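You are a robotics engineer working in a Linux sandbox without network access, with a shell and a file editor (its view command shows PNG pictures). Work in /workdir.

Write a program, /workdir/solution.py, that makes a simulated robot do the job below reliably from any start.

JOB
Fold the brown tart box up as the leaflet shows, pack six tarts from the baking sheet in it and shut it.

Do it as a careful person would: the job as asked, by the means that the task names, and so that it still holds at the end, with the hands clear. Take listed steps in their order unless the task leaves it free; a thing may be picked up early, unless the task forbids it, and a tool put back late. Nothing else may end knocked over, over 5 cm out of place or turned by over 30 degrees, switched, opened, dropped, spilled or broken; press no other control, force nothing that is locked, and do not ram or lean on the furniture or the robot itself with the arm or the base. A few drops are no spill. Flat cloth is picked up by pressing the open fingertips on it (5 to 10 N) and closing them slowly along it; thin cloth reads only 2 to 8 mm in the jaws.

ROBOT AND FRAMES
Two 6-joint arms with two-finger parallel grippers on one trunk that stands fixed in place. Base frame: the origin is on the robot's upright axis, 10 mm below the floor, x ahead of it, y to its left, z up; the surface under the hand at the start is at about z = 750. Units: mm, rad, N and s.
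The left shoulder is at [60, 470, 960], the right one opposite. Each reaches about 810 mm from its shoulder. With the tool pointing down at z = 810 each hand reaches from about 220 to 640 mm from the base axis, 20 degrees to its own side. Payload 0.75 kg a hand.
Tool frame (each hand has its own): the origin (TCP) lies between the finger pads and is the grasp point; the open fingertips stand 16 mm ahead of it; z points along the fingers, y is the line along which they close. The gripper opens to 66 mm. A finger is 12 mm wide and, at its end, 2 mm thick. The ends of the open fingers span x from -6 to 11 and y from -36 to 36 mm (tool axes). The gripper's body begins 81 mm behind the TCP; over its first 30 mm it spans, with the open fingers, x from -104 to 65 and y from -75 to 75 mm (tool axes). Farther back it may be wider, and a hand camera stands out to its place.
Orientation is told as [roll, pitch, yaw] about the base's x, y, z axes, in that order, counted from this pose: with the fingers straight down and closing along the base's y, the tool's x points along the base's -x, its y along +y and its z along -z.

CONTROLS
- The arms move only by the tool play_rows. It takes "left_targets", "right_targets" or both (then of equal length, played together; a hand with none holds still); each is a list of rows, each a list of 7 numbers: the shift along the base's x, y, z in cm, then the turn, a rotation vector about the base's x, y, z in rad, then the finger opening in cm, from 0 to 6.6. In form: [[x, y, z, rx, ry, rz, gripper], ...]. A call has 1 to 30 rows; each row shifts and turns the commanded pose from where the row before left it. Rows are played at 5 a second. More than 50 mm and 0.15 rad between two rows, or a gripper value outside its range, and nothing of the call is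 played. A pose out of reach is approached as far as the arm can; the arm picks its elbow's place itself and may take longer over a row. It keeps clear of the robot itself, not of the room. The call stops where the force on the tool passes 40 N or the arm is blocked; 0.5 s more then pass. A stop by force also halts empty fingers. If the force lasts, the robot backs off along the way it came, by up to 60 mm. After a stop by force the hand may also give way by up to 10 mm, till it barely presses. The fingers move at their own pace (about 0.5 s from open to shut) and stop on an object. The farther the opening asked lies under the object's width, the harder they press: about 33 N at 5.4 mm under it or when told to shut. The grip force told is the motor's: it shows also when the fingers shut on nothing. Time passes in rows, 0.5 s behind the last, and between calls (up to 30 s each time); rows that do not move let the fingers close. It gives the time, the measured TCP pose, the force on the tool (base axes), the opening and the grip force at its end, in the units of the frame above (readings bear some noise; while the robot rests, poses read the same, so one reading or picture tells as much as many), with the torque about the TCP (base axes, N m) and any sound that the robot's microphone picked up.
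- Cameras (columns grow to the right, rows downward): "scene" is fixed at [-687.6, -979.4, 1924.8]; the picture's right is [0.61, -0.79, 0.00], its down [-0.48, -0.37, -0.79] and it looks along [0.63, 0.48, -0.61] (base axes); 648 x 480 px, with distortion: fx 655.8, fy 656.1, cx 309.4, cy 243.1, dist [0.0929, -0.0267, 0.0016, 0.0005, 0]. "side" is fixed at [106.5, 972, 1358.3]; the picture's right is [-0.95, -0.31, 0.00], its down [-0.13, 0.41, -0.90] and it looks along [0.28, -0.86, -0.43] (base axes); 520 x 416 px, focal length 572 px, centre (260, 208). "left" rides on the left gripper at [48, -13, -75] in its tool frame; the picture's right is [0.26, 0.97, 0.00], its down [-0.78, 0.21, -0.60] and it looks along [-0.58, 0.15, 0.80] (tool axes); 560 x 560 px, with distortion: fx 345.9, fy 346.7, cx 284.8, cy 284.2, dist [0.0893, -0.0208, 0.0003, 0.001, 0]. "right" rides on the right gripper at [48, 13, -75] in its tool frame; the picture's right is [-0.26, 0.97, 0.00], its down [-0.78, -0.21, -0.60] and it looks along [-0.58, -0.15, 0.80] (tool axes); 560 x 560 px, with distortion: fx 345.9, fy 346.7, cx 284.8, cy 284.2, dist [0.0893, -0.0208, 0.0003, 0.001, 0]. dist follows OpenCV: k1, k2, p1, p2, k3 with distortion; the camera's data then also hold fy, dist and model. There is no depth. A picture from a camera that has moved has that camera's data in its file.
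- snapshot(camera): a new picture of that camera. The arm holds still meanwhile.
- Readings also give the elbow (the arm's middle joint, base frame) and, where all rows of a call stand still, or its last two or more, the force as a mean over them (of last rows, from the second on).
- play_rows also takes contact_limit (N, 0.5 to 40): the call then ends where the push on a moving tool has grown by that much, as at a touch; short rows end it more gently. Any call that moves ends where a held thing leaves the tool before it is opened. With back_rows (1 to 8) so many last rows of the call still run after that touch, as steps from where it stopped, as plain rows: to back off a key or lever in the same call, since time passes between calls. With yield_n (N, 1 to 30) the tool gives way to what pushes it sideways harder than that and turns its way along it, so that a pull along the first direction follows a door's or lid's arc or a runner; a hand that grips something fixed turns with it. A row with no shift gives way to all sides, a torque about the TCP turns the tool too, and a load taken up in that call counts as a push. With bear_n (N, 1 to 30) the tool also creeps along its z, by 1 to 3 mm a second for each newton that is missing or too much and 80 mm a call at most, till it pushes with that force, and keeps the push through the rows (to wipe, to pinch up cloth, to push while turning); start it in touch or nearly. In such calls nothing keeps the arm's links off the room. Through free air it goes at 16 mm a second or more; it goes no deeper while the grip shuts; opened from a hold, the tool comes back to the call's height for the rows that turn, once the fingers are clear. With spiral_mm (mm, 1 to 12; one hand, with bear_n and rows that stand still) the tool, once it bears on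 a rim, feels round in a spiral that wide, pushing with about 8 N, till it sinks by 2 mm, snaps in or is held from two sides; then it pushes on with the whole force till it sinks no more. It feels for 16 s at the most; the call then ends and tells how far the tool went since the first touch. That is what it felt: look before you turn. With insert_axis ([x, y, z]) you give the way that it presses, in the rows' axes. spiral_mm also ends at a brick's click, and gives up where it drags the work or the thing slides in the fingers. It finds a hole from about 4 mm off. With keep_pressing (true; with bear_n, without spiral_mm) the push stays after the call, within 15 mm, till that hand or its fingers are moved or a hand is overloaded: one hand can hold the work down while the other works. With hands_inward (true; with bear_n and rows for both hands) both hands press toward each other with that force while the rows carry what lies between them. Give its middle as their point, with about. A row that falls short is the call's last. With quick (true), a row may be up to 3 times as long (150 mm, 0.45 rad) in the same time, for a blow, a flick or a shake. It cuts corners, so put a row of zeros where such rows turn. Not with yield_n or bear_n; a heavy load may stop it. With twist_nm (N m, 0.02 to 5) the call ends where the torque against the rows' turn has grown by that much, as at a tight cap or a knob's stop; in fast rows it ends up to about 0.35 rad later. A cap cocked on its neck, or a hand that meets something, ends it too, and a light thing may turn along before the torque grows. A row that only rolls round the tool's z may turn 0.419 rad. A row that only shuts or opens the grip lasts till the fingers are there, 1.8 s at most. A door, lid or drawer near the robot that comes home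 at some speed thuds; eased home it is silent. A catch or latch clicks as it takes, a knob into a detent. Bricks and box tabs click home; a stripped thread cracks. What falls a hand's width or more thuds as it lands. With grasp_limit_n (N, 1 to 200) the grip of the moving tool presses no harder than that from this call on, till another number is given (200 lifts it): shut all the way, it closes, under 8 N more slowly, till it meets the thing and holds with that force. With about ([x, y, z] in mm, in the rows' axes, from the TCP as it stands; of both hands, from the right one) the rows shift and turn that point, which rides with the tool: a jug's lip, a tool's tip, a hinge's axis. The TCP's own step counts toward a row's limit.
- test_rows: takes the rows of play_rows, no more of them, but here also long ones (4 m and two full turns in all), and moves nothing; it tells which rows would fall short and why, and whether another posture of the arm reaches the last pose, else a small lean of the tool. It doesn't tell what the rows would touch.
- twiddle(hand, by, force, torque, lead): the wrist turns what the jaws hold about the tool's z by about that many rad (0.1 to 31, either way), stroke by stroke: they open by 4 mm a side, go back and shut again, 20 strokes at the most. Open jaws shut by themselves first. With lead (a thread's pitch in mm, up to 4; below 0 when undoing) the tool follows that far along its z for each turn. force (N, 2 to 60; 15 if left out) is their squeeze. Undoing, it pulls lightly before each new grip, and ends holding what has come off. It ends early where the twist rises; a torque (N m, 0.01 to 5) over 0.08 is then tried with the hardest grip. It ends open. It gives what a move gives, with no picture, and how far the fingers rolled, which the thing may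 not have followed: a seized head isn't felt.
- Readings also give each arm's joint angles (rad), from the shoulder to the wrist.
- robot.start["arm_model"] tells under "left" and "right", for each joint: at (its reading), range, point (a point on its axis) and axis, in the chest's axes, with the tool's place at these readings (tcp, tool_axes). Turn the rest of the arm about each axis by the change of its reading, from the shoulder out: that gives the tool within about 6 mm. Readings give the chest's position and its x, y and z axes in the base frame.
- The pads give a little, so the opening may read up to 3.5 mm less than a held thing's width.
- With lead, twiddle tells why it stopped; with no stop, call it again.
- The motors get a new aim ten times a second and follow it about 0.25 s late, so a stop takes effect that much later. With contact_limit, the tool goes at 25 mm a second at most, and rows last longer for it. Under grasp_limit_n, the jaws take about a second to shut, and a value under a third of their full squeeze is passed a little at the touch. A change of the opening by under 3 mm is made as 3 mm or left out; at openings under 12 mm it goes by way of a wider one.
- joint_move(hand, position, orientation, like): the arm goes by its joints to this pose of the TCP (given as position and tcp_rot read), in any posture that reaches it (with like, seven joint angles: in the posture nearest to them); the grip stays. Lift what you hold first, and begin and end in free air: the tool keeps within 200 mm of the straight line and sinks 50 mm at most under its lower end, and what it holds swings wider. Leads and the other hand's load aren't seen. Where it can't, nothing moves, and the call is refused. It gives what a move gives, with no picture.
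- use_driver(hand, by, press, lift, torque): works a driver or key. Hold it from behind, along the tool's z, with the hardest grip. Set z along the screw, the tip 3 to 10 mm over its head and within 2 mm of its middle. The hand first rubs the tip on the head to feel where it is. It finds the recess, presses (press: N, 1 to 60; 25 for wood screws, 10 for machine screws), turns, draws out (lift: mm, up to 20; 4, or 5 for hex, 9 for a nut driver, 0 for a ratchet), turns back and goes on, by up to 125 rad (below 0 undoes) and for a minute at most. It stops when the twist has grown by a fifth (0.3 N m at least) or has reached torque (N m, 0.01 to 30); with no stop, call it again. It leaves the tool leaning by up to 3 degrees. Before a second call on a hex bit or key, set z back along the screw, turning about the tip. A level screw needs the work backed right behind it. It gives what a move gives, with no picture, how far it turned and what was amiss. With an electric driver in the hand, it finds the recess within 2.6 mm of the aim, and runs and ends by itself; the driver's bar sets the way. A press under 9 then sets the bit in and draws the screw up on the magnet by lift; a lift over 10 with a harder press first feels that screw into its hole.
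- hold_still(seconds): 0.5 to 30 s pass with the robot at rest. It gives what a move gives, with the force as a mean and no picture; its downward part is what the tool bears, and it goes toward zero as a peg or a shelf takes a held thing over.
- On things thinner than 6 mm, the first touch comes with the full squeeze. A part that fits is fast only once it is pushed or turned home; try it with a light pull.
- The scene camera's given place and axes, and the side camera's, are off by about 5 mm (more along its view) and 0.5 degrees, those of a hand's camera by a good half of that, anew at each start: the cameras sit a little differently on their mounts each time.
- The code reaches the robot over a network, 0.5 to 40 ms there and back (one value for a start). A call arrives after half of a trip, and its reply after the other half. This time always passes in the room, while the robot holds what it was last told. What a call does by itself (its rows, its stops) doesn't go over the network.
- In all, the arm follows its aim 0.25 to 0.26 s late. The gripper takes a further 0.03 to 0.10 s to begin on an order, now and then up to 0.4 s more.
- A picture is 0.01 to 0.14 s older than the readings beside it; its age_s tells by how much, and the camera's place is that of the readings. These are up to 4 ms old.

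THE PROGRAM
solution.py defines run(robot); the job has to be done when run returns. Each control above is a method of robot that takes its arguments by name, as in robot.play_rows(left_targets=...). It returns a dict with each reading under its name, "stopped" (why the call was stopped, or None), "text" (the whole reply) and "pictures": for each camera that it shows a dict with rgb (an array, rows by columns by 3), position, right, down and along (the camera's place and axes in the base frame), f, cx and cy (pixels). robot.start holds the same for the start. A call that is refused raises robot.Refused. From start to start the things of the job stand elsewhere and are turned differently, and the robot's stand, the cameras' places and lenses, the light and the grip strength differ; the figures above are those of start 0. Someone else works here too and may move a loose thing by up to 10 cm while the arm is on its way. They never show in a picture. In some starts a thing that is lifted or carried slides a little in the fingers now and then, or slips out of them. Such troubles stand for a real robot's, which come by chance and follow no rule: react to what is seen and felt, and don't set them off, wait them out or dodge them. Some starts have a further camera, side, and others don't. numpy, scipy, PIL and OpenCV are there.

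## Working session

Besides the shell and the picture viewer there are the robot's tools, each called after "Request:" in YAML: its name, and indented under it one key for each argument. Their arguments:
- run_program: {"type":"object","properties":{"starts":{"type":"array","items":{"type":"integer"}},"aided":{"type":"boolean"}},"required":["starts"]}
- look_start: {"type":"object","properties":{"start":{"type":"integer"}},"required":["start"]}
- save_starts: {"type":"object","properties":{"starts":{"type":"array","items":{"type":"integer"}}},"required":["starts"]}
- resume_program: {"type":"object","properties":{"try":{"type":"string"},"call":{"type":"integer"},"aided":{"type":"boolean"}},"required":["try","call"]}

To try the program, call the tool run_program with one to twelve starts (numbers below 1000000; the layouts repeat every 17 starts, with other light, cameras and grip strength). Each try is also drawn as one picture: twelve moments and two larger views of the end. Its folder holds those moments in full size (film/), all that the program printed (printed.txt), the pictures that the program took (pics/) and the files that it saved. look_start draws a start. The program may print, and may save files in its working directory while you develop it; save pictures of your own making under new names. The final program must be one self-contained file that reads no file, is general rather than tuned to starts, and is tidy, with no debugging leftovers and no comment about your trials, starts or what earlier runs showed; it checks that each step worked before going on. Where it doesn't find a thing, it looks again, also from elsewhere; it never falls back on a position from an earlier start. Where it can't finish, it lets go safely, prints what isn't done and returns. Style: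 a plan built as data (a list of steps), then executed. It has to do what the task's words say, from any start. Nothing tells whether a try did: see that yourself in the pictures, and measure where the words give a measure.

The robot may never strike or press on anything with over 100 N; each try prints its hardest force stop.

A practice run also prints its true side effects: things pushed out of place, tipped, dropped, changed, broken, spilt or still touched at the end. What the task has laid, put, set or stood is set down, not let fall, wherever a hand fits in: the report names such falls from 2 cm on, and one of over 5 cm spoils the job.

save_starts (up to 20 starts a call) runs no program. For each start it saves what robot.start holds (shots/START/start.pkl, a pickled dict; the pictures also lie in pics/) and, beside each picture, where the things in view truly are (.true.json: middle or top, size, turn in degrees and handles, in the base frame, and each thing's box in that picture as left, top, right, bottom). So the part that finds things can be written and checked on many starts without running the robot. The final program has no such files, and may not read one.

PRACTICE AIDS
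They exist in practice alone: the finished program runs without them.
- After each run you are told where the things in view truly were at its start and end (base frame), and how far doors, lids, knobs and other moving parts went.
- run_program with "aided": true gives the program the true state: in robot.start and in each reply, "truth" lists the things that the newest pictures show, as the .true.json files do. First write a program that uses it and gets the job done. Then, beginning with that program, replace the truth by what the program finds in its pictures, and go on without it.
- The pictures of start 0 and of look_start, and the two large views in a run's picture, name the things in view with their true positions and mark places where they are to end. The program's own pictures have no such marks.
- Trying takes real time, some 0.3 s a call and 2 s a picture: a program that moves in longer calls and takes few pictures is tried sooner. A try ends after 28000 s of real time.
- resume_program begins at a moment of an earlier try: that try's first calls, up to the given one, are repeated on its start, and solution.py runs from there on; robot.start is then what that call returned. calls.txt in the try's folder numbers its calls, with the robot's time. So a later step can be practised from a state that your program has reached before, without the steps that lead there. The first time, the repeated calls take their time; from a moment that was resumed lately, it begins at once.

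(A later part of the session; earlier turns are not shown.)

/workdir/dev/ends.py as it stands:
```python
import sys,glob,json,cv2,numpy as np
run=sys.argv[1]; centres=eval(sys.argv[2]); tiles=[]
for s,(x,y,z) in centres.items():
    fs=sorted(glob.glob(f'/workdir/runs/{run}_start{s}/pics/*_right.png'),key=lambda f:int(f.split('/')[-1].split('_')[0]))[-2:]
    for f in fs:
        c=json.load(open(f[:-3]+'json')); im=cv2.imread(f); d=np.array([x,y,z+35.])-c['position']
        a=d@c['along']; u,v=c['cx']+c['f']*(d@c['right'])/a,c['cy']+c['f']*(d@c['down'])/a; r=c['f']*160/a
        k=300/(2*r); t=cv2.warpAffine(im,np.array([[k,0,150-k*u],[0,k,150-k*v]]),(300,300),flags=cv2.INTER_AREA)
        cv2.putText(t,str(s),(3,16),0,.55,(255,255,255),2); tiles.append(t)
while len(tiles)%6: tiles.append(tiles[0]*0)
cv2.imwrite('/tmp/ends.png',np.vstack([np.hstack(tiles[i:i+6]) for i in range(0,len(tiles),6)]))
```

Request:
run_program:
  starts: [181,199,217,235,253,271,289,307,325,343,361,379]

```text
start 181: the program ran to its end; ended at 2394 s after 1431 calls; force stops 0; side effects: none; picture: runs/101_start181/film.png
truly, at the start (base frame, mm): brown tart box middle [341.0, -203.0, 746.0], turned 167.0 degrees; tart middle [506.0, 239.0, 759.0], turned 75.0 degrees; brown tart box inside top [341.0, -205.0, 748.0], turned 167.0 degrees; tart middle [477.0, 158.0, 759.0], turned 1.0 degrees; tart middle [406.0, 184.0, 759.0], turned -36.0 degrees; tart middle [435.0, 265.0, 759.0], turned 38.0 degrees; tart middle [449.0, 78.0, 759.0], turned -73.0 degrees; tart middle [377.0, 103.0, 759.0], turned -110.0 degrees; brown tart box wall top middle [372.0, -70.0, 746.0], turned to -0.0 degrees (shut 90.0, open 0.0); brown tart box front wall middle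 [366.0, -99.0, 746.0], turned to -0.0 degrees (shut 90.0, open 0.0); brown tart box inner wall middle [379.0, -43.0, 746.0], turned to -0.0 degrees (shut 90.0, open 0.0); brown tart box right front ear middle [237.0, -68.0, 746.0], turned to -0.0 degrees (shut 90.0, open 0.0); baking sheet middle [442.0, 171.0, 750.0], turned -20.0 degrees; brown tart box left front ear middle [494.0, -128.0, 746.0], turned to -0.0 degrees (shut 90.0, open 0.0); brown tart box right side middle [213.0, -173.0, 746.0], turned to 0.0 degrees (shut 90.0, open 0.0); brown tart box left side middle [470.0, -233.0, 746.0], turned to 0.0 degrees (shut 90.0, open 0.0)
truly, at the end (base frame, mm): brown tart box middle [326.0, -52.0, 746.0], turned 176.0 degrees; tart middle [383.0, -93.0, 758.0], turned -121.0 degrees; brown tart box inside top [326.0, -54.0, 748.0], turned 176.0 degrees; tart middle [265.0, -82.0, 758.0], turned -117.0 degrees; tart middle [324.0, -88.0, 758.0], turned 12.0 degrees; tart middle [386.0, -30.0, 758.0], turned 65.0 degrees; tart middle [269.0, -23.0, 758.0], turned 38.0 degrees; tart middle [329.0, -23.0, 758.0], turned -75.0 degrees; tart box leaflet middle [683.0, -337.0, 877.0], turned -96.0 degrees; brown tart box left back ear middle [398.0, -136.0, 772.0], turned to 89.8 degrees (shut 90.0, open 0.0); brown tart box back wall middle [320.0, -135.0, 772.0], turned to 87.6 degrees (shut 90.0, open 0.0); brown tart box left lid wing middle [428.0, -64.0, 775.0], turned to 90.2 degrees (shut 90.0, open 0.0); brown tart box left side middle [433.0, -60.0, 772.0], turned to 89.5 degrees (shut 90.0, open 0.0); brown tart box lid middle [326.0, -59.0, 795.0], turned to 94.2 degrees (shut 90.0, open 0.0); brown tart box right back ear middle [243.0, -125.0, 772.0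], turned to 89.5 degrees (shut 90.0, open 0.0); baking sheet middle [442.0, 171.0, 750.0], turned -20.0 degrees
truly, parts that move: brown tart box wall top turns from 90 (shut) to 0 (open) degrees: -0 at the start, -0.3 to 80.1 on the way, 79.6 at the end; brown tart box front wall turns from 90 (shut) to 0 (open) degrees: -0 at the start, -0.1 to 90.6 on the way, 89.5 at the end; brown tart box inner wall turns from 90 (shut) to 0 (open) degrees: -0 at the start, -0 to 145.4 on the way, 99.4 at the end; brown tart box right front ear turns from 90 (shut) to 0 (open) degrees: -0 at the start, -30.3 to 152 on the way, 89.6 at the end; brown tart box left front ear turns from 90 (shut) to 0 (open) degrees: -0 at the start, -38.7 to 142.3 on the way, 89.6 at the end; brown tart box right side turns from 90 (shut) to 0 (open) degrees: 0 at the start, 0 to 147.1 on the way, 90.1 at the end; brown tart box left side turns from 90 (shut) to 0 (open) degrees: 0 at the start, 0 to 149.3 on the way, 89.5 at the end; brown tart box back wall turns from 90 (shut) to 0 (open) degrees: -0 at the start, -0.1 to 90.5 on the way, 87.6 at the end
The box is folded up, holds six tarts and is shut.

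start 199: the program ran to its end; ended at 2950 s after 1751 calls; force stops 1, the hardest at 47 N; side effects: none; picture: runs/101_start199/film.png
truly, at the start (base frame, mm): brown tart box middle [403.0, -92.0, 746.0], turned 166.0 degrees; tart middle [402.0, 291.0, 759.0], turned -9.0 degrees; brown tart box inside top [402.0, -94.0, 748.0], turned 166.0 degrees; tart middle [411.0, 215.0, 759.0], turned -83.0 degrees; tart middle [486.0, 301.0, 759.0], turned 28.0 degrees; tart middle [477.0, 377.0, 759.0], turned 102.0 degrees; tart middle [495.0, 224.0, 759.0], turned -46.0 degrees; tart middle [393.0, 367.0, 759.0], turned 65.0 degrees; brown tart box right side middle [275.0, -60.0, 746.0], turned to 0.0 degrees (shut 90.0, open 0.0); brown tart box front wall middle [429.0, 12.0, 746.0], turned to -0.0 degrees (shut 90.0, open 0.0); brown tart box right front ear middle [301.0, 44.0, 746.0], turned to -0.0 degrees (shut 90.0, open 0.0); brown tart box wall top middle [436.0, 40.0, 746.0], turned to -0.0 degrees (shut 90.0, open 0.0); brown tart box inner wall middle [442.0, 68.0, 746.0], turned to -0.0 degrees (shut 90.0, open 0.0); brown tart box right back ear middle [249.0, -164.0, 746.0], turned to 0.0 degrees (shut 90.0, open 0.0); brown tart box back wall middle [377.0, -196.0, 746.0], turned to -0.0 degrees (shut 90.0, open 0.0); baking sheet middle [444.0, 296.0, 750.0], turned 7.0 degrees
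truly, at the end (base frame, mm): brown tart box middle [357.0, -33.0, 746.0], turned -178.0 degrees; tart middle [422.0, -75.0, 758.0], turned 0.0 degrees; brown tart box inside top [357.0, -35.0, 748.0], turned -178.0 degrees; tart middle [298.0, -71.0, 758.0], turned -15.0 degrees; tart middle [360.0, -69.0, 758.0], turned -74.0 degrees; tart middle [419.0, -9.0, 758.0], turned 102.0 degrees; tart middle [298.0, -3.0, 758.0], turned 28.0 degrees; tart middle [356.0, -4.0, 758.0], turned -47.0 degrees; brown tart box left back ear middle [437.0, -109.0, 772.0], turned to 89.7 degrees (shut 90.0, open 0.0); brown tart box back wall middle [359.0, -116.0, 772.0], turned to 87.7 degrees (shut 90.0, open 0.0); baking sheet middle [444.0, 296.0, 750.0], turned 7.0 degrees; brown tart box left lid wing middle [458.0, -34.0, 775.0], turned to 90.4 degrees (shut 90.0, open 0.0); brown tart box left side middle [463.0, -30.0, 772.0], turned to 89.6 degrees (shut 90.0, open 0.0); brown tart box lid middle [357.0, -40.0, 795.0], turned to 94.2 degrees (shut 90.0, open 0.0); brown tart box right back ear middle [281.0, -114.0, 772.0], turned to 89.5 degrees (shut 90.0, open 0.0); tart box leaflet middle [793.0, -83.0, 878.0], turned -92.0 degrees
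truly, parts that move: brown tart box right side turns from 90 (shut) to 0 (open) degrees: 0 at the start, 0 to 155.6 on the way, 90.5 at the end; brown tart box front wall turns from 90 (shut) to 0 (open) degrees: -0 at the start, -0.2 to 90.6 on the way, 89.5 at the end; brown tart box right front ear turns from 90 (shut) to 0 (open) degrees: -0 at the start, -60.9 to 144.4 on the way, 89.6 at the end; brown tart box wall top turns from 90 (shut) to 0 (open) degrees: -0 at the start, -0.4 to 80.8 on the way, 80.3 at the end; brown tart box inner wall turns from 90 (shut) to 0 (open) degrees: -0 at the start, -0 to 143 on the way, 98.8 at the end; brown tart box right back ear turns from 90 (shut) to 0 (open) degrees: 0 at the start, -60.8 to 160.3 on the way, 89.5 at the end; brown tart box back wall turns from 90 (shut) to 0 (open) degrees: -0 at the start, -0.5 to 90.6 on the way, 87.7 at the end; brown tart box left side turns from 90 (shut) to 0 (open) degrees: 0 at the start, 0 to 143 on the way, 89.6 at the end
The box is folded up, holds six tarts and is shut.

start 217: the program ran to its end; ended at 3014 s after 1888 calls; force stops 0; side effects: none; picture: runs/101_start217/film.png
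truly, at the start (base frame, mm): brown tart box middle [447.0, -168.0, 733.0], turned 175.0 degrees; tart middle [484.0, 215.0, 745.0], turned 15.0 degrees; brown tart box inside top [447.0, -169.0, 734.0], turned 175.0 degrees; tart middle [492.0, 292.0, 745.0], turned 89.0 degrees; tart middle [477.0, 138.0, 745.0], turned -59.0 degrees; tart middle [406.0, 300.0, 745.0], turned 52.0 degrees; tart middle [391.0, 146.0, 745.0], turned -96.0 degrees; tart middle [399.0, 223.0, 745.0], turned -22.0 degrees; baking sheet middle [441.0, 219.0, 736.0], turned -6.0 degrees; brown tart box right front ear middle [326.0, -48.0, 733.0], turned to -0.0 degrees (shut 90.0, open 0.0); brown tart box right side middle [316.0, -155.0, 733.0], turned to 0.0 degrees (shut 90.0, open 0.0); brown tart box front wall middle [457.0, -61.0, 733.0], turned to -0.0 degrees (shut 90.0, open 0.0); brown tart box wall top middle [460.0, -32.0, 733.0], turned to -0.0 degrees (shut 90.0, open 0.0); brown tart box inner wall middle [463.0, -4.0, 733.0], turned to -0.0 degrees (shut 90.0, open 0.0); brown tart box right back ear middle [306.0, -261.0, 733.0], turned to 0.0 degrees (shut 90.0, open 0.0); brown tart box back wall middle [437.0, -274.0, 733.0], turned to -0.0 degrees (shut 90.0, open 0.0)
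truly, at the end (base frame, mm): brown tart box middle [358.0, -37.0, 733.0], turned 179.0 degrees; tart middle [417.0, -75.0, 745.0], turned -96.0 degrees; brown tart box inside top [358.0, -39.0, 734.0], turned 179.0 degrees; tart middle [295.0, -72.0, 745.0], turned 9.0 degrees; tart middle [360.0, -73.0, 745.0], turned -11.0 degrees; tart middle [418.0, -11.0, 745.0], turned 53.0 degrees; tart middle [297.0, -7.0, 745.0], turned 16.0 degrees; tart middle [356.0, -10.0, 745.0], turned -49.0 degrees; brown tart box left back ear middle [435.0, -117.0, 759.0], turned to 89.6 degrees (shut 90.0, open 0.0); brown tart box back wall middle [356.0, -120.0, 759.0], turned to 87.5 degrees (shut 90.0, open 0.0); baking sheet middle [441.0, 219.0, 736.0], turned -6.0 degrees; brown tart box left lid wing middle [459.0, -43.0, 764.0], turned to 90.9 degrees (shut 90.0, open 0.0); brown tart box left side middle [465.0, -39.0, 759.0], turned to 89.2 degrees (shut 90.0, open 0.0); brown tart box lid middle [358.0, -44.0, 784.0], turned to 92.4 degrees (shut 90.0, open 0.0); brown tart box right back ear middle [279.0, -114.0, 758.0], turned to 89.5 degrees (shut 90.0, open 0.0); tart box leaflet middle [796.0, -169.0, 864.0], turned -69.0 degrees
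truly, parts that move: brown tart box right front ear turns from 90 (shut) to 0 (open) degrees: -0 at the start, -61.2 to 142.9 on the way, 89.6 at the end; brown tart box right side turns from 90 (shut) to 0 (open) degrees: 0 at the start, 0 to 155.6 on the way, 90.2 at the end; brown tart box front wall turns from 90 (shut) to 0 (open) degrees: -0 at the start, -0.1 to 91.1 on the way, 89.5 at the end; brown tart box wall top turns from 90 (shut) to 0 (open) degrees: -0 at the start, -0.8 to 80.6 on the way, 79.9 at the end; brown tart box inner wall turns from 90 (shut) to 0 (open) degrees: -0 at the start, -0 to 145.6 on the way, 99.2 at the end; brown tart box right back ear turns from 90 (shut) to 0 (open) degrees: 0 at the start, -61.2 to 157.8 on the way, 89.5 at the end; brown tart box back wall turns from 90 (shut) to 0 (open) degrees: -0 at the start, -0.3 to 90.3 on the way, 87.5 at the end; brown tart box right lid wing turns from 90 (shut) to 0 (open) degrees: 0 at the start, 0 to 157.7 on the way, 91.3 at the end
The box is folded up, holds six tarts and is shut.

start 235: the program ran to its end; ended at 3369 s after 2132 calls; force stops 2, the hardest at 40 N; side effects: none; picture: runs/101_start235/film.png
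truly, at the start (base frame, mm): brown tart box middle [276.0, -85.0, 744.0], turned 166.0 degrees; tart middle [488.0, 234.0, 758.0], turned -17.0 degrees; brown tart box inside top [276.0, -87.0, 746.0], turned 166.0 degrees; tart middle [372.0, 255.0, 758.0], turned 20.0 degrees; tart middle [423.0, 186.0, 758.0], turned -54.0 degrees; tart middle [322.0, 324.0, 758.0], turned 94.0 degrees; tart middle [438.0, 303.0, 758.0], turned 57.0 degrees; tart middle [387.0, 372.0, 758.0], turned 131.0 degrees; brown tart box front wall middle [302.0, 19.0, 744.0], turned to -0.0 degrees (shut 90.0, open 0.0); brown tart box wall top middle [309.0, 47.0, 744.0], turned to -0.0 degrees (shut 90.0, open 0.0); brown tart box inner wall middle [316.0, 74.0, 744.0], turned to -0.0 degrees (shut 90.0, open 0.0); brown tart box right front ear middle [174.0, 51.0, 744.0], turned to -0.0 degrees (shut 90.0, open 0.0); brown tart box left front ear middle [431.0, -13.0, 744.0], turned to -0.0 degrees (shut 90.0, open 0.0); brown tart box right side middle [148.0, -53.0, 744.0], turned to -0.0 degrees (shut 90.0, open 0.0); brown tart box left side middle [405.0, -117.0, 744.0], turned to 0.0 degrees (shut 90.0, open 0.0); brown tart box back wall middle [250.0, -189.0, 744.0], turned to -0.0 degrees (shut 90.0, open 0.0)
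truly, at the end (base frame, mm): brown tart box middle [361.0, -32.0, 744.0], turned 179.0 degrees; tart middle [421.0, -69.0, 757.0], turned 131.0 degrees; brown tart box inside top [361.0, -34.0, 746.0], turned 179.0 degrees; tart middle [301.0, -69.0, 757.0], turned -60.0 degrees; tart middle [362.0, -69.0, 757.0], turned 66.0 degrees; tart middle [421.0, -8.0, 757.0], turned -16.0 degrees; tart middle [302.0, -5.0, 757.0], turned -53.0 degrees; tart middle [362.0, -5.0, 757.0], turned 103.0 degrees; brown tart box left back ear middle [438.0, -112.0, 770.0], turned to 89.8 degrees (shut 90.0, open 0.0); baking sheet middle [405.0, 279.0, 748.0], turned 36.0 degrees; brown tart box back wall middle [360.0, -115.0, 770.0], turned to 87.7 degrees (shut 90.0, open 0.0); tart box leaflet middle [691.0, -110.0, 875.0], turned -90.0 degrees; brown tart box left lid wing middle [464.0, -39.0, 773.0], turned to 88.5 degrees (shut 90.0, open 0.0); brown tart box left side middle [468.0, -34.0, 770.0], turned to 89.6 degrees (shut 90.0, open 0.0); brown tart box lid middle [361.0, -39.0, 792.0], turned to 94.5 degrees (shut 90.0, open 0.0); brown tart box wall top middle [363.0, 46.0, 796.0], turned to 79.9 degrees (shut 90.0, open 0.0)
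truly, parts that move: brown tart box front wall turns from 90 (shut) to 0 (open) degrees: -0 at the start, -0.3 to 90.6 on the way, 89.5 at the end; brown tart box wall top turns from 90 (shut) to 0 (open) degrees: -0 at the start, -0.4 to 80.7 on the way, 79.9 at the end; brown tart box inner wall turns from 90 (shut) to 0 (open) degrees: -0 at the start, -0 to 140.7 on the way, 99.1 at the end; brown tart box right front ear turns from 90 (shut) to 0 (open) degrees: -0 at the start, -57.7 to 144.2 on the way, 89.6 at the end; brown tart box left front ear turns from 90 (shut) to 0 (open) degrees: -0 at the start, -31.8 to 133.4 on the way, 89.6 at the end; brown tart box right side turns from 90 (shut) to 0 (open) degrees: -0 at the start, -0 to 154.7 on the way, 90.5 at the end; brown tart box left side turns from 90 (shut) to 0 (open) degrees: 0 at the start, 0 to 147.8 on the way, 89.6 at the end; brown tart box back wall turns from 90 (shut) to 0 (open) degrees: -0 at the start, -0.2 to 90.5 on the way, 87.7 at the end
The box is folded up, holds six tarts and is shut.

start 253: the program ran to its end; ended at 2612 s after 1645 calls; force stops 1, the hardest at 46 N; side effects: none; picture: runs/101_start253/film.png
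truly, at the start (base frame, mm): brown tart box middle [346.0, -71.0, 735.0], turned 162.0 degrees; tart middle [367.0, 355.0, 749.0], turned 88.0 degrees; brown tart box inside top [346.0, -73.0, 737.0], turned 162.0 degrees; tart middle [274.0, 240.0, 749.0], turned -124.0 degrees; tart middle [426.0, 307.0, 749.0], turned 51.0 degrees; tart middle [333.0, 192.0, 749.0], turned -161.0 degrees; tart middle [320.0, 298.0, 749.0], turned 162.0 degrees; tart middle [380.0, 250.0, 749.0], turned 125.0 degrees; brown tart box right side middle [220.0, -30.0, 735.0], turned to 0.0 degrees (shut 90.0, open 0.0); brown tart box right front ear middle [254.0, 72.0, 735.0], turned to -0.0 degrees (shut 90.0, open 0.0); brown tart box front wall middle [379.0, 31.0, 735.0], turned to -0.0 degrees (shut 90.0, open 0.0); brown tart box wall top middle [388.0, 59.0, 735.0], turned to -0.0 degrees (shut 90.0, open 0.0); brown tart box inner wall middle [397.0, 86.0, 735.0], turned to -0.0 degrees (shut 90.0, open 0.0); brown tart box right back ear middle [188.0, -132.0, 735.0], turned to 0.0 degrees (shut 90.0, open 0.0); brown tart box back wall middle [313.0, -173.0, 735.0], turned to -0.0 degrees (shut 90.0, open 0.0); brown tart box left side middle [472.0, -112.0, 735.0], turned to 0.0 degrees (shut 90.0, open 0.0)
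truly, at the end (base frame, mm): brown tart box middle [360.0, -32.0, 735.0], turned 180.0 degrees; tart middle [421.0, -70.0, 748.0], turned -168.0 degrees; brown tart box inside top [360.0, -33.0, 737.0], turned 180.0 degrees; tart middle [300.0, -66.0, 748.0], turned 75.0 degrees; tart middle [363.0, -67.0, 748.0], turned -74.0 degrees; tart middle [419.0, -4.0, 748.0], turned 88.0 degrees; tart middle [301.0, -4.0, 748.0], turned 50.0 degrees; tart middle [361.0, -5.0, 748.0], turned -151.0 degrees; baking sheet middle [349.0, 277.0, 739.0], turned 140.0 degrees; brown tart box left back ear middle [437.0, -111.0, 761.0], turned to 89.7 degrees (shut 90.0, open 0.0); brown tart box back wall middle [359.0, -114.0, 761.0], turned to 87.6 degrees (shut 90.0, open 0.0); tart box leaflet middle [691.0, -65.0, 867.0], turned -66.0 degrees; brown tart box left lid wing middle [461.0, -37.0, 765.0], turned to 90.8 degrees (shut 90.0, open 0.0); brown tart box left side middle [466.0, -32.0, 761.0], turned to 89.5 degrees (shut 90.0, open 0.0); brown tart box lid middle [360.0, -39.0, 785.0], turned to 93.8 degrees (shut 90.0, open 0.0); brown tart box right back ear middle [281.0, -110.0, 761.0], turned to 89.5 degrees (shut 90.0, open 0.0)
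truly, parts that move: brown tart box right side turns from 90 (shut) to 0 (open) degrees: 0 at the start, 0 to 154.5 on the way, 90.1 at the end; brown tart box right front ear turns from 90 (shut) to 0 (open) degrees: -0 at the start, -57.4 to 144 on the way, 89.6 at the end; brown tart box front wall turns from 90 (shut) to 0 (open) degrees: -0 at the start, -0.9 to 90.6 on the way, 89.5 at the end; brown tart box wall top turns from 90 (shut) to 0 (open) degrees: -0 at the start, -0.4 to 81.9 on the way, 80.8 at the end; brown tart box inner wall turns from 90 (shut) to 0 (open) degrees: -0 at the start, -0 to 143 on the way, 98.3 at the end; brown tart box right back ear turns from 90 (shut) to 0 (open) degrees: 0 at the start, -57.4 to 161.7 on the way, 89.5 at the end; brown tart box back wall turns from 90 (shut) to 0 (open) degrees: -0 at the start, -0.1 to 90.5 on the way, 87.6 at the end; brown tart box left side turns from 90 (shut) to 0 (open) degrees: 0 at the start, 0 to 143.5 on the way, 89.5 at the end
The box is folded up, holds six tarts and is shut.

start 271: the program ran to its end; ended at 2690 s after 1596 calls; force stops 0; side effects: none; picture: runs/101_start271/film.png
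truly, at the start (base frame, mm): brown tart box middle [419.0, -265.0, 742.0], turned -170.0 degrees; tart middle [476.0, 145.0, 756.0], turned -79.0 degrees; brown tart box inside top [420.0, -267.0, 744.0], turned -170.0 degrees; tart middle [440.0, 40.0, 756.0], turned -116.0 degrees; tart middle [405.0, 109.0, 756.0], turned -153.0 degrees; tart middle [511.0, 77.0, 756.0], turned -42.0 degrees; tart middle [582.0, 113.0, 756.0], turned 32.0 degrees; tart middle [547.0, 181.0, 756.0], turned -5.0 degrees; brown tart box front wall middle [402.0, -160.0, 742.0], turned to -0.0 degrees (shut 90.0, open 0.0); brown tart box wall top middle [397.0, -131.0, 742.0], turned to -0.0 degrees (shut 90.0, open 0.0); brown tart box right front ear middle [271.0, -181.0, 742.0], turned to -0.0 degrees (shut 90.0, open 0.0); brown tart box right side middle [289.0, -287.0, 742.0], turned to 0.0 degrees (shut 90.0, open 0.0); brown tart box inner wall middle [392.0, -103.0, 742.0], turned to -0.0 degrees (shut 90.0, open 0.0); brown tart box back wall middle [437.0, -371.0, 742.0], turned to -0.0 degrees (shut 90.0, open 0.0); brown tart box right back ear middle [307.0, -393.0, 742.0], turned to 0.0 degrees (shut 90.0, open 0.0); brown tart box left front ear middle [532.0, -137.0, 742.0], turned to -0.0 degrees (shut 90.0, open 0.0)
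truly, at the end (base frame, mm): brown tart box middle [363.0, -109.0, 742.0], turned 173.0 degrees; tart middle [419.0, -152.0, 755.0], turned -58.0 degrees; brown tart box inside top [363.0, -111.0, 744.0], turned 173.0 degrees; tart middle [300.0, -142.0, 755.0], turned -168.0 degrees; tart middle [361.0, -144.0, 755.0], turned -118.0 degrees; tart middle [425.0, -91.0, 755.0], turned -31.0 degrees; tart middle [303.0, -77.0, 755.0], turned -54.0 degrees; tart middle [366.0, -83.0, 755.0], turned -121.0 degrees; brown tart box left back ear middle [432.0, -196.0, 768.0], turned to 89.4 degrees (shut 90.0, open 0.0); brown tart box back wall middle [353.0, -192.0, 768.0], turned to 87.6 degrees (shut 90.0, open 0.0); brown tart box left lid wing middle [464.0, -125.0, 773.0], turned to 90.1 degrees (shut 90.0, open 0.0); brown tart box left side middle [469.0, -122.0, 768.0], turned to 89.4 degrees (shut 90.0, open 0.0); tart box leaflet middle [787.0, -276.0, 874.0], turned -75.0 degrees; brown tart box lid middle [362.0, -117.0, 793.0], turned to 92.8 degrees (shut 90.0, open 0.0); brown tart box right back ear middle [276.0, -178.0, 768.0], turned to 89.7 degrees (shut 90.0, open 0.0); brown tart box left front ear middle [449.0, -40.0, 768.0], turned to 89.6 degrees (shut 90.0, open 0.0)
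truly, parts that move: brown tart box front wall turns from 90 (shut) to 0 (open) degrees: -0 at the start, -0.7 to 90.6 on the way, 89.5 at the end; brown tart box wall top turns from 90 (shut) to 0 (open) degrees: -0 at the start, -0.3 to 80.5 on the way, 80 at the end; brown tart box right front ear turns from 90 (shut) to 0 (open) degrees: -0 at the start, -35 to 142.3 on the way, 89.6 at the end; brown tart box right side turns from 90 (shut) to 0 (open) degrees: 0 at the start, 0 to 148.6 on the way, 89.3 at the end; brown tart box inner wall turns from 90 (shut) to 0 (open) degrees: -0 at the start, -0 to 144.2 on the way, 99.1 at the end; brown tart box back wall turns from 90 (shut) to 0 (open) degrees: -0 at the start, -0.1 to 90.5 on the way, 87.6 at the end; brown tart box right back ear turns from 90 (shut) to 0 (open) degrees: 0 at the start, -35 to 164.4 on the way, 89.7 at the end; brown tart box left front ear turns from 90 (shut) to 0 (open) degrees: -0 at the start, -27.9 to 139.5 on the way, 89.6 at the end
The box is folded up, holds six tarts and is shut.

start 289: the program ran to its end; ended at 2657 s after 1624 calls; force stops 1, the hardest at 43 N; side effects: none; picture: runs/101_start289/film.png
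truly, at the start (base frame, mm): brown tart box middle [293.0, -237.0, 751.0], turned 176.0 degrees; tart middle [535.0, 5.0, 764.0], turned -140.0 degrees; brown tart box inside top [293.0, -238.0, 753.0], turned 176.0 degrees; tart middle [558.0, 76.0, 764.0], turned 146.0 degrees; tart middle [460.0, 29.0, 764.0], turned -103.0 degrees; tart middle [506.0, 173.0, 764.0], turned 109.0 degrees; tart middle [483.0, 101.0, 764.0], turned -177.0 degrees; tart middle [581.0, 148.0, 764.0], turned 72.0 degrees; brown tart box left front ear middle [433.0, -139.0, 751.0], turned to -0.0 degrees (shut 90.0, open 0.0); brown tart box left side middle [425.0, -246.0, 751.0], turned to 0.0 degrees (shut 90.0, open 0.0); brown tart box front wall middle [301.0, -130.0, 751.0], turned to -0.0 degrees (shut 90.0, open 0.0); brown tart box wall top middle [303.0, -101.0, 751.0], turned to -0.0 degrees (shut 90.0, open 0.0); brown tart box inner wall middle [305.0, -72.0, 751.0], turned to -0.0 degrees (shut 90.0, open 0.0); brown tart box left back ear middle [417.0, -353.0, 751.0], turned to 0.0 degrees (shut 90.0, open 0.0); brown tart box back wall middle [285.0, -344.0, 751.0], turned to -0.0 degrees (shut 90.0, open 0.0); brown tart box right front ear middle [169.0, -120.0, 751.0], turned to -0.0 degrees (shut 90.0, open 0.0)
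truly, at the end (base frame, mm): brown tart box middle [315.0, -117.0, 751.0], turned 179.0 degrees; tart middle [374.0, -154.0, 763.0], turned -162.0 degrees; brown tart box inside top [315.0, -119.0, 753.0], turned 179.0 degrees; tart middle [252.0, -150.0, 763.0], turned 29.0 degrees; tart middle [317.0, -153.0, 763.0], turned -166.0 degrees; tart middle [376.0, -91.0, 763.0], turned 43.0 degrees; tart middle [255.0, -96.0, 763.0], turned 97.0 degrees; tart middle [318.0, -91.0, 763.0], turned -100.0 degrees; brown tart box left back ear middle [391.0, -197.0, 777.0], turned to 89.5 degrees (shut 90.0, open 0.0); tart box leaflet middle [722.0, -306.0, 883.0], turned -101.0 degrees; brown tart box back wall middle [313.0, -200.0, 777.0], turned to 87.7 degrees (shut 90.0, open 0.0); brown tart box left lid wing middle [416.0, -123.0, 779.0], turned to 90.8 degrees (shut 90.0, open 0.0); brown tart box left side middle [421.0, -119.0, 777.0], turned to 90.4 degrees (shut 90.0, open 0.0); brown tart box lid middle [315.0, -124.0, 799.0], turned to 94.7 degrees (shut 90.0, open 0.0); brown tart box right lid wing middle [216.0, -120.0, 780.0], turned to 99.2 degrees (shut 90.0, open 0.0); brown tart box left front ear middle [393.0, -40.0, 777.0], turned to 89.6 degrees (shut 90.0, open 0.0)
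truly, parts that move: brown tart box left front ear turns from 90 (shut) to 0 (open) degrees: -0 at the start, -38.9 to 133.7 on the way, 89.6 at the end; brown tart box left side turns from 90 (shut) to 0 (open) degrees: 0 at the start, 0 to 149.3 on the way, 90.4 at the end; brown tart box front wall turns from 90 (shut) to 0 (open) degrees: -0 at the start, -0.5 to 90.6 on the way, 89.6 at the end; brown tart box wall top turns from 90 (shut) to 0 (open) degrees: -0 at the start, -2.2 to 79.5 on the way, 79.1 at the end; brown tart box inner wall turns from 90 (shut) to 0 (open) degrees: -0 at the start, -0 to 147.5 on the way, 100 at the end; brown tart box left back ear turns from 90 (shut) to 0 (open) degrees: 0 at the start, -38.9 to 156.7 on the way, 89.5 at the end; brown tart box back wall turns from 90 (shut) to 0 (open) degrees: -0 at the start, -1.7 to 90.4 on the way, 87.7 at the end; brown tart box right front ear turns from 90 (shut) to 0 (open) degrees: -0 at the start, -21 to 149.2 on the way, 89.6 at the end
The box is folded up, holds six tarts and is shut.

start 307: the program ran to its end; ended at 2427 s after 1527 calls; force stops 0; side effects: none; picture: runs/101_start307/film.png
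truly, at the start (base frame, mm): brown tart box middle [304.0, -207.0, 732.0], turned 179.0 degrees; tart middle [448.0, 218.0, 745.0], turned 49.0 degrees; brown tart box inside top [304.0, -208.0, 734.0], turned 179.0 degrees; tart middle [373.0, 202.0, 745.0], turned 123.0 degrees; tart middle [314.0, 110.0, 745.0], turned 160.0 degrees; tart middle [464.0, 141.0, 745.0], turned 12.0 degrees; tart middle [298.0, 186.0, 745.0], turned -163.0 degrees; tart middle [389.0, 126.0, 745.0], turned 86.0 degrees; baking sheet middle [381.0, 164.0, 736.0], turned 102.0 degrees; brown tart box front wall middle [306.0, -99.0, 732.0], turned to -0.0 degrees (shut 90.0, open 0.0); brown tart box wall top middle [307.0, -70.0, 732.0], turned to -0.0 degrees (shut 90.0, open 0.0); brown tart box inner wall middle [308.0, -42.0, 732.0], turned to -0.0 degrees (shut 90.0, open 0.0); brown tart box right front ear middle [174.0, -96.0, 732.0], turned to -0.0 degrees (shut 90.0, open 0.0); brown tart box right side middle [172.0, -204.0, 732.0], turned to 0.0 degrees (shut 90.0, open 0.0); brown tart box left front ear middle [438.0, -102.0, 732.0], turned to -0.0 degrees (shut 90.0, open 0.0); brown tart box left side middle [436.0, -209.0, 732.0], turned to 0.0 degrees (shut 90.0, open 0.0)
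truly, at the end (base frame, mm): brown tart box middle [371.0, -35.0, 732.0], turned -174.0 degrees; tart middle [436.0, -67.0, 744.0], turned 140.0 degrees; brown tart box inside top [371.0, -37.0, 734.0], turned -174.0 degrees; tart middle [316.0, -76.0, 744.0], turned 54.0 degrees; tart middle [378.0, -71.0, 744.0], turned 107.0 degrees; tart middle [427.0, -2.0, 744.0], turned 50.0 degrees; tart middle [309.0, -14.0, 744.0], turned 13.0 degrees; tart middle [369.0, -10.0, 744.0], turned -153.0 degrees; tart box leaflet middle [671.0, -212.0, 863.0], turned -87.0 degrees; brown tart box left back ear middle [458.0, -104.0, 758.0], turned to 89.5 degrees (shut 90.0, open 0.0); brown tart box back wall middle [380.0, -117.0, 758.0], turned to 87.7 degrees (shut 90.0, open 0.0); baking sheet middle [381.0, 164.0, 736.0], turned 102.0 degrees; brown tart box left lid wing middle [473.0, -28.0, 760.0], turned to 90.2 degrees (shut 90.0, open 0.0); brown tart box left side middle [477.0, -23.0, 758.0], turned to 89.6 degrees (shut 90.0, open 0.0); brown tart box lid middle [372.0, -42.0, 780.0], turned to 94.8 degrees (shut 90.0, open 0.0); brown tart box wall top middle [363.0, 43.0, 784.0], turned to 79.7 degrees (shut 90.0, open 0.0)
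truly, parts that move: brown tart box front wall turns from 90 (shut) to 0 (open) degrees: -0 at the start, -0.1 to 90.6 on the way, 89.5 at the end; brown tart box wall top turns from 90 (shut) to 0 (open) degrees: -0 at the start, -0.3 to 81.1 on the way, 79.7 at the end; brown tart box inner wall turns from 90 (shut) to 0 (open) degrees: -0 at the start, -0 to 144.4 on the way, 99.5 at the end; brown tart box right front ear turns from 90 (shut) to 0 (open) degrees: -0 at the start, -24.9 to 145.3 on the way, 89.6 at the end; brown tart box right side turns from 90 (shut) to 0 (open) degrees: 0 at the start, 0 to 145.3 on the way, 89.7 at the end; brown tart box left front ear turns from 90 (shut) to 0 (open) degrees: -0 at the start, -19.8 to 139.6 on the way, 89.6 at the end; brown tart box left side turns from 90 (shut) to 0 (open) degrees: 0 at the start, 0 to 143.3 on the way, 89.6 at the end; brown tart box right back ear turns from 90 (shut) to 0 (open) degrees: 0 at the start, -9.5 to 166.2 on the way, 89.7 at the end
The box is folded up, holds six tarts and is shut.

start 325: the program ran to its end; ended at 3072 s after 1887 calls; force stops 2, the hardest at 40 N; side effects: none; picture: runs/101_start325/film.png
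truly, at the start (base frame, mm): brown tart box middle [328.0, -305.0, 740.0], turned 156.0 degrees; tart middle [569.0, 31.0, 754.0], turned -89.0 degrees; brown tart box inside top [328.0, -306.0, 741.0], turned 156.0 degrees; tart middle [503.0, -11.0, 754.0], turned -52.0 degrees; tart middle [421.0, 117.0, 754.0], turned 160.0 degrees; tart middle [528.0, 95.0, 754.0], turned -163.0 degrees; tart middle [462.0, 53.0, 754.0], turned -126.0 degrees; tart middle [487.0, 159.0, 754.0], turned 123.0 degrees; baking sheet middle [495.0, 74.0, 744.0], turned -147.0 degrees; brown tart box right front ear middle [250.0, -153.0, 740.0], turned to -0.0 degrees (shut 90.0, open 0.0); brown tart box front wall middle [371.0, -206.0, 740.0], turned to -0.0 degrees (shut 90.0, open 0.0); brown tart box wall top middle [383.0, -180.0, 740.0], turned to -0.0 degrees (shut 90.0, open 0.0); brown tart box inner wall middle [394.0, -154.0, 740.0], turned to -0.0 degrees (shut 90.0, open 0.0); brown tart box right side middle [207.0, -252.0, 740.0], turned to 0.0 degrees (shut 90.0, open 0.0); brown tart box left front ear middle [492.0, -259.0, 740.0], turned to -0.0 degrees (shut 90.0, open 0.0); brown tart box left side middle [449.0, -357.0, 740.0], turned to 0.0 degrees (shut 90.0, open 0.0)
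truly, at the end (base frame, mm): brown tart box middle [319.0, -66.0, 740.0], turned 179.0 degrees; tart middle [378.0, -102.0, 752.0], turned 122.0 degrees; brown tart box inside top [319.0, -67.0, 741.0], turned 179.0 degrees; tart middle [260.0, -99.0, 752.0], turned 153.0 degrees; tart middle [319.0, -99.0, 752.0], turned 169.0 degrees; tart middle [379.0, -42.0, 752.0], turned -131.0 degrees; tart middle [263.0, -39.0, 752.0], turned 117.0 degrees; tart middle [320.0, -37.0, 752.0], turned 38.0 degrees; tart box leaflet middle [644.0, -345.0, 871.0], turned -92.0 degrees; brown tart box left back ear middle [396.0, -145.0, 765.0], turned to 89.5 degrees (shut 90.0, open 0.0); brown tart box back wall middle [318.0, -148.0, 765.0], turned to 87.7 degrees (shut 90.0, open 0.0); brown tart box left lid wing middle [420.0, -72.0, 768.0], turned to 91.8 degrees (shut 90.0, open 0.0); brown tart box left side middle [425.0, -67.0, 765.0], turned to 90.9 degrees (shut 90.0, open 0.0); brown tart box lid middle [319.0, -73.0, 788.0], turned to 94.2 degrees (shut 90.0, open 0.0); brown tart box left front ear middle [397.0, 12.0, 765.0], turned to 89.6 degrees (shut 90.0, open 0.0); brown tart box right side middle [212.0, -64.0, 765.0], turned to 89.6 degrees (shut 90.0, open 0.0)
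truly, parts that move: brown tart box right front ear turns from 90 (shut) to 0 (open) degrees: -0 at the start, -27.9 to 148.3 on the way, 89.6 at the end; brown tart box front wall turns from 90 (shut) to 0 (open) degrees: -0 at the start, -0.1 to 90.7 on the way, 89.5 at the end; brown tart box wall top turns from 90 (shut) to 0 (open) degrees: -0 at the start, -0.2 to 81.7 on the way, 81.1 at the end; brown tart box inner wall turns from 90 (shut) to 0 (open) degrees: -0 at the start, -0 to 145.4 on the way, 98 at the end; brown tart box right side turns from 90 (shut) to 0 (open) degrees: 0 at the start, 0 to 146.9 on the way, 89.6 at the end; brown tart box left front ear turns from 90 (shut) to 0 (open) degrees: -0 at the start, -27.9 to 132.6 on the way, 89.6 at the end; brown tart box left side turns from 90 (shut) to 0 (open) degrees: 0 at the start, 0 to 146.6 on the way, 90.9 at the end; brown tart box right back ear turns from 90 (shut) to 0 (open) degrees: 0 at the start, -27.9 to 170.4 on the way, 89.7 at the end
The box is folded up, holds six tarts and is shut.

start 343: the program ran to its end; ended at 2714 s after 1630 calls; force stops 1, the hardest at 46 N; side effects: none; picture: runs/101_start343/film.png
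truly, at the start (base frame, mm): brown tart box middle [368.0, -193.0, 733.0], turned 163.0 degrees; tart middle [423.0, 132.0, 746.0], turned -90.0 degrees; brown tart box inside top [367.0, -195.0, 734.0], turned 163.0 degrees; tart middle [501.0, 281.0, 746.0], turned 95.0 degrees; tart middle [424.0, 207.0, 746.0], turned -16.0 degrees; tart middle [500.0, 131.0, 746.0], turned -53.0 degrees; tart middle [500.0, 206.0, 746.0], turned 21.0 degrees; tart middle [424.0, 281.0, 746.0], turned 58.0 degrees; brown tart box right front ear middle [272.0, -52.0, 733.0], turned to -0.0 degrees (shut 90.0, open 0.0); brown tart box right side middle [241.0, -155.0, 733.0], turned to 0.0 degrees (shut 90.0, open 0.0); brown tart box front wall middle [399.0, -90.0, 733.0], turned to -0.0 degrees (shut 90.0, open 0.0); brown tart box wall top middle [407.0, -63.0, 733.0], turned to -0.0 degrees (shut 90.0, open 0.0); brown tart box inner wall middle [415.0, -36.0, 733.0], turned to -0.0 degrees (shut 90.0, open 0.0); baking sheet middle [462.0, 206.0, 736.0], turned 0.0 degrees; brown tart box right back ear middle [210.0, -257.0, 733.0], turned to 0.0 degrees (shut 90.0, open 0.0); brown tart box back wall middle [337.0, -296.0, 733.0], turned to -0.0 degrees (shut 90.0, open 0.0)
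truly, at the end (base frame, mm): brown tart box middle [349.0, -27.0, 733.0], turned -179.0 degrees; tart middle [410.0, -61.0, 745.0], turned -17.0 degrees; brown tart box inside top [349.0, -28.0, 734.0], turned -179.0 degrees; tart middle [292.0, -61.0, 745.0], turned 14.0 degrees; tart middle [354.0, -65.0, 745.0], turned 30.0 degrees; tart middle [407.0, 0.0, 745.0], turned 60.0 degrees; tart middle [289.0, 0.0, 745.0], turned -53.0 degrees; tart middle [347.0, 1.0, 745.0], turned -80.0 degrees; tart box leaflet middle [652.0, -289.0, 864.0], turned -94.0 degrees; brown tart box left back ear middle [429.0, -103.0, 758.0], turned to 89.5 degrees (shut 90.0, open 0.0); brown tart box back wall middle [351.0, -109.0, 758.0], turned to 87.7 degrees (shut 90.0, open 0.0); brown tart box left lid wing middle [451.0, -29.0, 761.0], turned to 91.0 degrees (shut 90.0, open 0.0); brown tart box left side middle [456.0, -24.0, 758.0], turned to 89.9 degrees (shut 90.0, open 0.0); brown tart box right back ear middle [273.0, -107.0, 758.0], turned to 89.5 degrees (shut 90.0, open 0.0); brown tart box lid middle [349.0, -34.0, 781.0], turned to 94.4 degrees (shut 90.0, open 0.0); baking sheet middle [462.0, 206.0, 736.0], turned 0.0 degrees
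truly, parts that move: brown tart box right front ear turns from 90 (shut) to 0 (open) degrees: -0 at the start, -37.7 to 149.6 on the way, 89.6 at the end; brown tart box right side turns from 90 (shut) to 0 (open) degrees: 0 at the start, 0 to 149.1 on the way, 89.7 at the end; brown tart box front wall turns from 90 (shut) to 0 (open) degrees: -0 at the start, -0.2 to 90.6 on the way, 89.5 at the end; brown tart box wall top turns from 90 (shut) to 0 (open) degrees: -0 at the start, -0.9 to 80.6 on the way, 80.2 at the end; brown tart box inner wall turns from 90 (shut) to 0 (open) degrees: -0 at the start, -0 to 141 on the way, 98.9 at the end; brown tart box right back ear turns from 90 (shut) to 0 (open) degrees: 0 at the start, -37.7 to 166.7 on the way, 89.5 at the end; brown tart box back wall turns from 90 (shut) to 0 (open) degrees: -0 at the start, -0.1 to 90.6 on the way, 87.7 at the end; brown tart box right lid wing turns from 90 (shut) to 0 (open) degrees: 0 at the start, 0 to 168.4 on the way, 97.8 at the end
The box is folded up, holds six tarts and is shut.

start 361: the program ran to its end; ended at 2702 s after 1668 calls; force stops 1, the hardest at 43 N; side effects: none; picture: runs/101_start361/film.png
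truly, at the start (base frame, mm): brown tart box middle [330.0, -244.0, 735.0], turned 155.0 degrees; tart middle [431.0, 163.0, 749.0], turned 138.0 degrees; brown tart box inside top [330.0, -245.0, 737.0], turned 155.0 degrees; tart middle [353.0, 201.0, 749.0], turned 175.0 degrees; tart middle [398.0, 93.0, 749.0], turned -148.0 degrees; tart middle [319.0, 131.0, 749.0], turned -111.0 degrees; tart middle [465.0, 233.0, 749.0], turned 64.0 degrees; tart middle [386.0, 271.0, 749.0], turned 101.0 degrees; baking sheet middle [392.0, 182.0, 739.0], turned 154.0 degrees; brown tart box inner wall middle [399.0, -94.0, 735.0], turned to -0.0 degrees (shut 90.0, open 0.0); brown tart box wall top middle [387.0, -120.0, 735.0], turned to -0.0 degrees (shut 90.0, open 0.0); brown tart box front wall middle [375.0, -146.0, 735.0], turned to -0.0 degrees (shut 90.0, open 0.0); brown tart box right front ear middle [255.0, -91.0, 735.0], turned to -0.0 degrees (shut 90.0, open 0.0); brown tart box right side middle [210.0, -189.0, 735.0], turned to 0.0 degrees (shut 90.0, open 0.0); brown tart box left front ear middle [495.0, -201.0, 735.0], turned to -0.0 degrees (shut 90.0, open 0.0); brown tart box left side middle [451.0, -299.0, 735.0], turned to 0.0 degrees (shut 90.0, open 0.0)
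truly, at the end (base frame, mm): brown tart box middle [328.0, -47.0, 735.0], turned 175.0 degrees; tart middle [385.0, -87.0, 748.0], turned -140.0 degrees; brown tart box inside top [328.0, -49.0, 737.0], turned 175.0 degrees; tart middle [265.0, -77.0, 748.0], turned 22.0 degrees; tart middle [326.0, -80.0, 748.0], turned -154.0 degrees; tart middle [389.0, -26.0, 748.0], turned 130.0 degrees; tart middle [270.0, -15.0, 748.0], turned 55.0 degrees; tart middle [329.0, -21.0, 748.0], turned -148.0 degrees; tart box leaflet middle [625.0, -282.0, 866.0], turned -92.0 degrees; brown tart box left back ear middle [400.0, -132.0, 761.0], turned to 89.4 degrees (shut 90.0, open 0.0); brown tart box back wall middle [321.0, -129.0, 761.0], turned to 87.6 degrees (shut 90.0, open 0.0); brown tart box left lid wing middle [430.0, -60.0, 765.0], turned to 87.9 degrees (shut 90.0, open 0.0); brown tart box left side middle [434.0, -56.0, 761.0], turned to 89.5 degrees (shut 90.0, open 0.0); baking sheet middle [392.0, 182.0, 739.0], turned 154.0 degrees; brown tart box lid middle [328.0, -54.0, 785.0], turned to 93.3 degrees (shut 90.0, open 0.0); brown tart box left front ear middle [412.0, 25.0, 761.0], turned to 89.6 degrees (shut 90.0, open 0.0)
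truly, parts that move: brown tart box inner wall turns from 90 (shut) to 0 (open) degrees: -0 at the start, -0 to 139.1 on the way, 97.6 at the end; brown tart box wall top turns from 90 (shut) to 0 (open) degrees: -0 at the start, -0.4 to 82.2 on the way, 81.5 at the end; brown tart box front wall turns from 90 (shut) to 0 (open) degrees: -0 at the start, -0.1 to 90.6 on the way, 89.5 at the end; brown tart box right front ear turns from 90 (shut) to 0 (open) degrees: -0 at the start, -43.2 to 146.5 on the way, 89.6 at the end; brown tart box right side turns from 90 (shut) to 0 (open) degrees: 0 at the start, 0 to 150.4 on the way, 89.6 at the end; brown tart box left front ear turns from 90 (shut) to 0 (open) degrees: -0 at the start, -42.2 to 135.4 on the way, 89.6 at the end; brown tart box left side turns from 90 (shut) to 0 (open) degrees: 0 at the start, 0 to 150.2 on the way, 89.5 at the end; brown tart box back wall turns from 90 (shut) to 0 (open) degrees: -0 at the start, -0.3 to 90.5 on the way, 87.6 at the end
The box is folded up, holds six tarts and is shut.

start 379: the program ran to its end; ended at 2591 s after 1595 calls; force stops 0; side effects: none; picture: runs/101_start379/film.png
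truly, at the start (base frame, mm): brown tart box middle [398.0, -130.0, 742.0], turned -178.0 degrees; tart middle [464.0, 312.0, 754.0], turned 78.0 degrees; brown tart box inside top [398.0, -132.0, 743.0], turned -178.0 degrees; tart middle [568.0, 271.0, 754.0], turned 41.0 degrees; tart middle [594.0, 202.0, 754.0], turned -33.0 degrees; tart middle [543.0, 341.0, 754.0], turned 115.0 degrees; tart middle [515.0, 173.0, 754.0], turned -70.0 degrees; tart middle [489.0, 243.0, 754.0], turned 4.0 degrees; brown tart box front wall middle [395.0, -23.0, 742.0], turned to -0.0 degrees (shut 90.0, open 0.0); brown tart box wall top middle [394.0, 6.0, 742.0], turned to -0.0 degrees (shut 90.0, open 0.0); brown tart box inner wall middle [393.0, 34.0, 742.0], turned to -0.0 degrees (shut 90.0, open 0.0); brown tart box right front ear middle [263.0, -27.0, 742.0], turned to -0.0 degrees (shut 90.0, open 0.0); brown tart box right side middle [266.0, -135.0, 742.0], turned to 0.0 degrees (shut 90.0, open 0.0); brown tart box left front ear middle [527.0, -19.0, 742.0], turned to -0.0 degrees (shut 90.0, open 0.0); brown tart box left side middle [530.0, -126.0, 742.0], turned to 0.0 degrees (shut 90.0, open 0.0); baking sheet middle [529.0, 257.0, 745.0], turned 20.0 degrees
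truly, at the end (base frame, mm): brown tart box middle [352.0, -33.0, 742.0], turned 179.0 degrees; tart middle [416.0, -77.0, 753.0], turned 2.0 degrees; brown tart box inside top [352.0, -35.0, 743.0], turned 179.0 degrees; tart middle [292.0, -66.0, 753.0], turned -3.0 degrees; tart middle [357.0, -71.0, 753.0], turned 124.0 degrees; tart middle [415.0, -14.0, 753.0], turned -35.0 degrees; tart middle [296.0, -6.0, 753.0], turned 40.0 degrees; tart middle [354.0, -9.0, 753.0], turned -61.0 degrees; brown tart box left back ear middle [428.0, -113.0, 767.0], turned to 89.5 degrees (shut 90.0, open 0.0); brown tart box back wall middle [350.0, -116.0, 767.0], turned to 87.6 degrees (shut 90.0, open 0.0); tart box leaflet middle [782.0, -207.0, 873.0], turned -96.0 degrees; brown tart box left lid wing middle [455.0, -40.0, 771.0], turned to 88.8 degrees (shut 90.0, open 0.0); brown tart box left side middle [459.0, -36.0, 767.0], turned to 90.7 degrees (shut 90.0, open 0.0); brown tart box lid middle [352.0, -40.0, 791.0], turned to 93.7 degrees (shut 90.0, open 0.0); brown tart box right back ear middle [273.0, -109.0, 767.0], turned to 89.5 degrees (shut 90.0, open 0.0); baking sheet middle [529.0, 257.0, 745.0], turned 20.0 degrees
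truly, parts that move: brown tart box front wall turns from 90 (shut) to 0 (open) degrees: -0 at the start, -0.1 to 90.7 on the way, 89.5 at the end; brown tart box wall top turns from 90 (shut) to 0 (open) degrees: -0 at the start, -0.4 to 81.9 on the way, 81 at the end; brown tart box inner wall turns from 90 (shut) to 0 (open) degrees: -0 at the start, -0 to 139.3 on the way, 98.1 at the end; brown tart box right front ear turns from 90 (shut) to 0 (open) degrees: -0 at the start, -49.6 to 146.5 on the way, 89.6 at the end; brown tart box right side turns from 90 (shut) to 0 (open) degrees: 0 at the start, 0 to 152.3 on the way, 90.3 at the end; brown tart box left front ear turns from 90 (shut) to 0 (open) degrees: -0 at the start, -58.7 to 137.1 on the way, 89.6 at the end; brown tart box left side turns from 90 (shut) to 0 (open) degrees: 0 at the start, 0 to 154.9 on the way, 90.7 at the end; brown tart box back wall turns from 90 (shut) to 0 (open) degrees: -0 at the start, -0.6 to 90.6 on the way, 87.6 at the end
The box is folded up, holds six tarts and is shut.
```

```bash
cd /workdir; python3 dev/ends.py 101 "{181:(326,-52,746),199:(357,-33,746),217:(358,-37,733),235:(361,-32,744),253:(360,-32,735),271:(363,-109,742),289:(315,-117,751),307:(371,-35,732),325:(319,-66,740),343:(349,-27,733),361:(328,-47,735),379:(352,-33,742)}"; cmp solution.py dev/final_096.py && echo "solution.py is the tested build"
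```

```text
solution.py is the tested build
```

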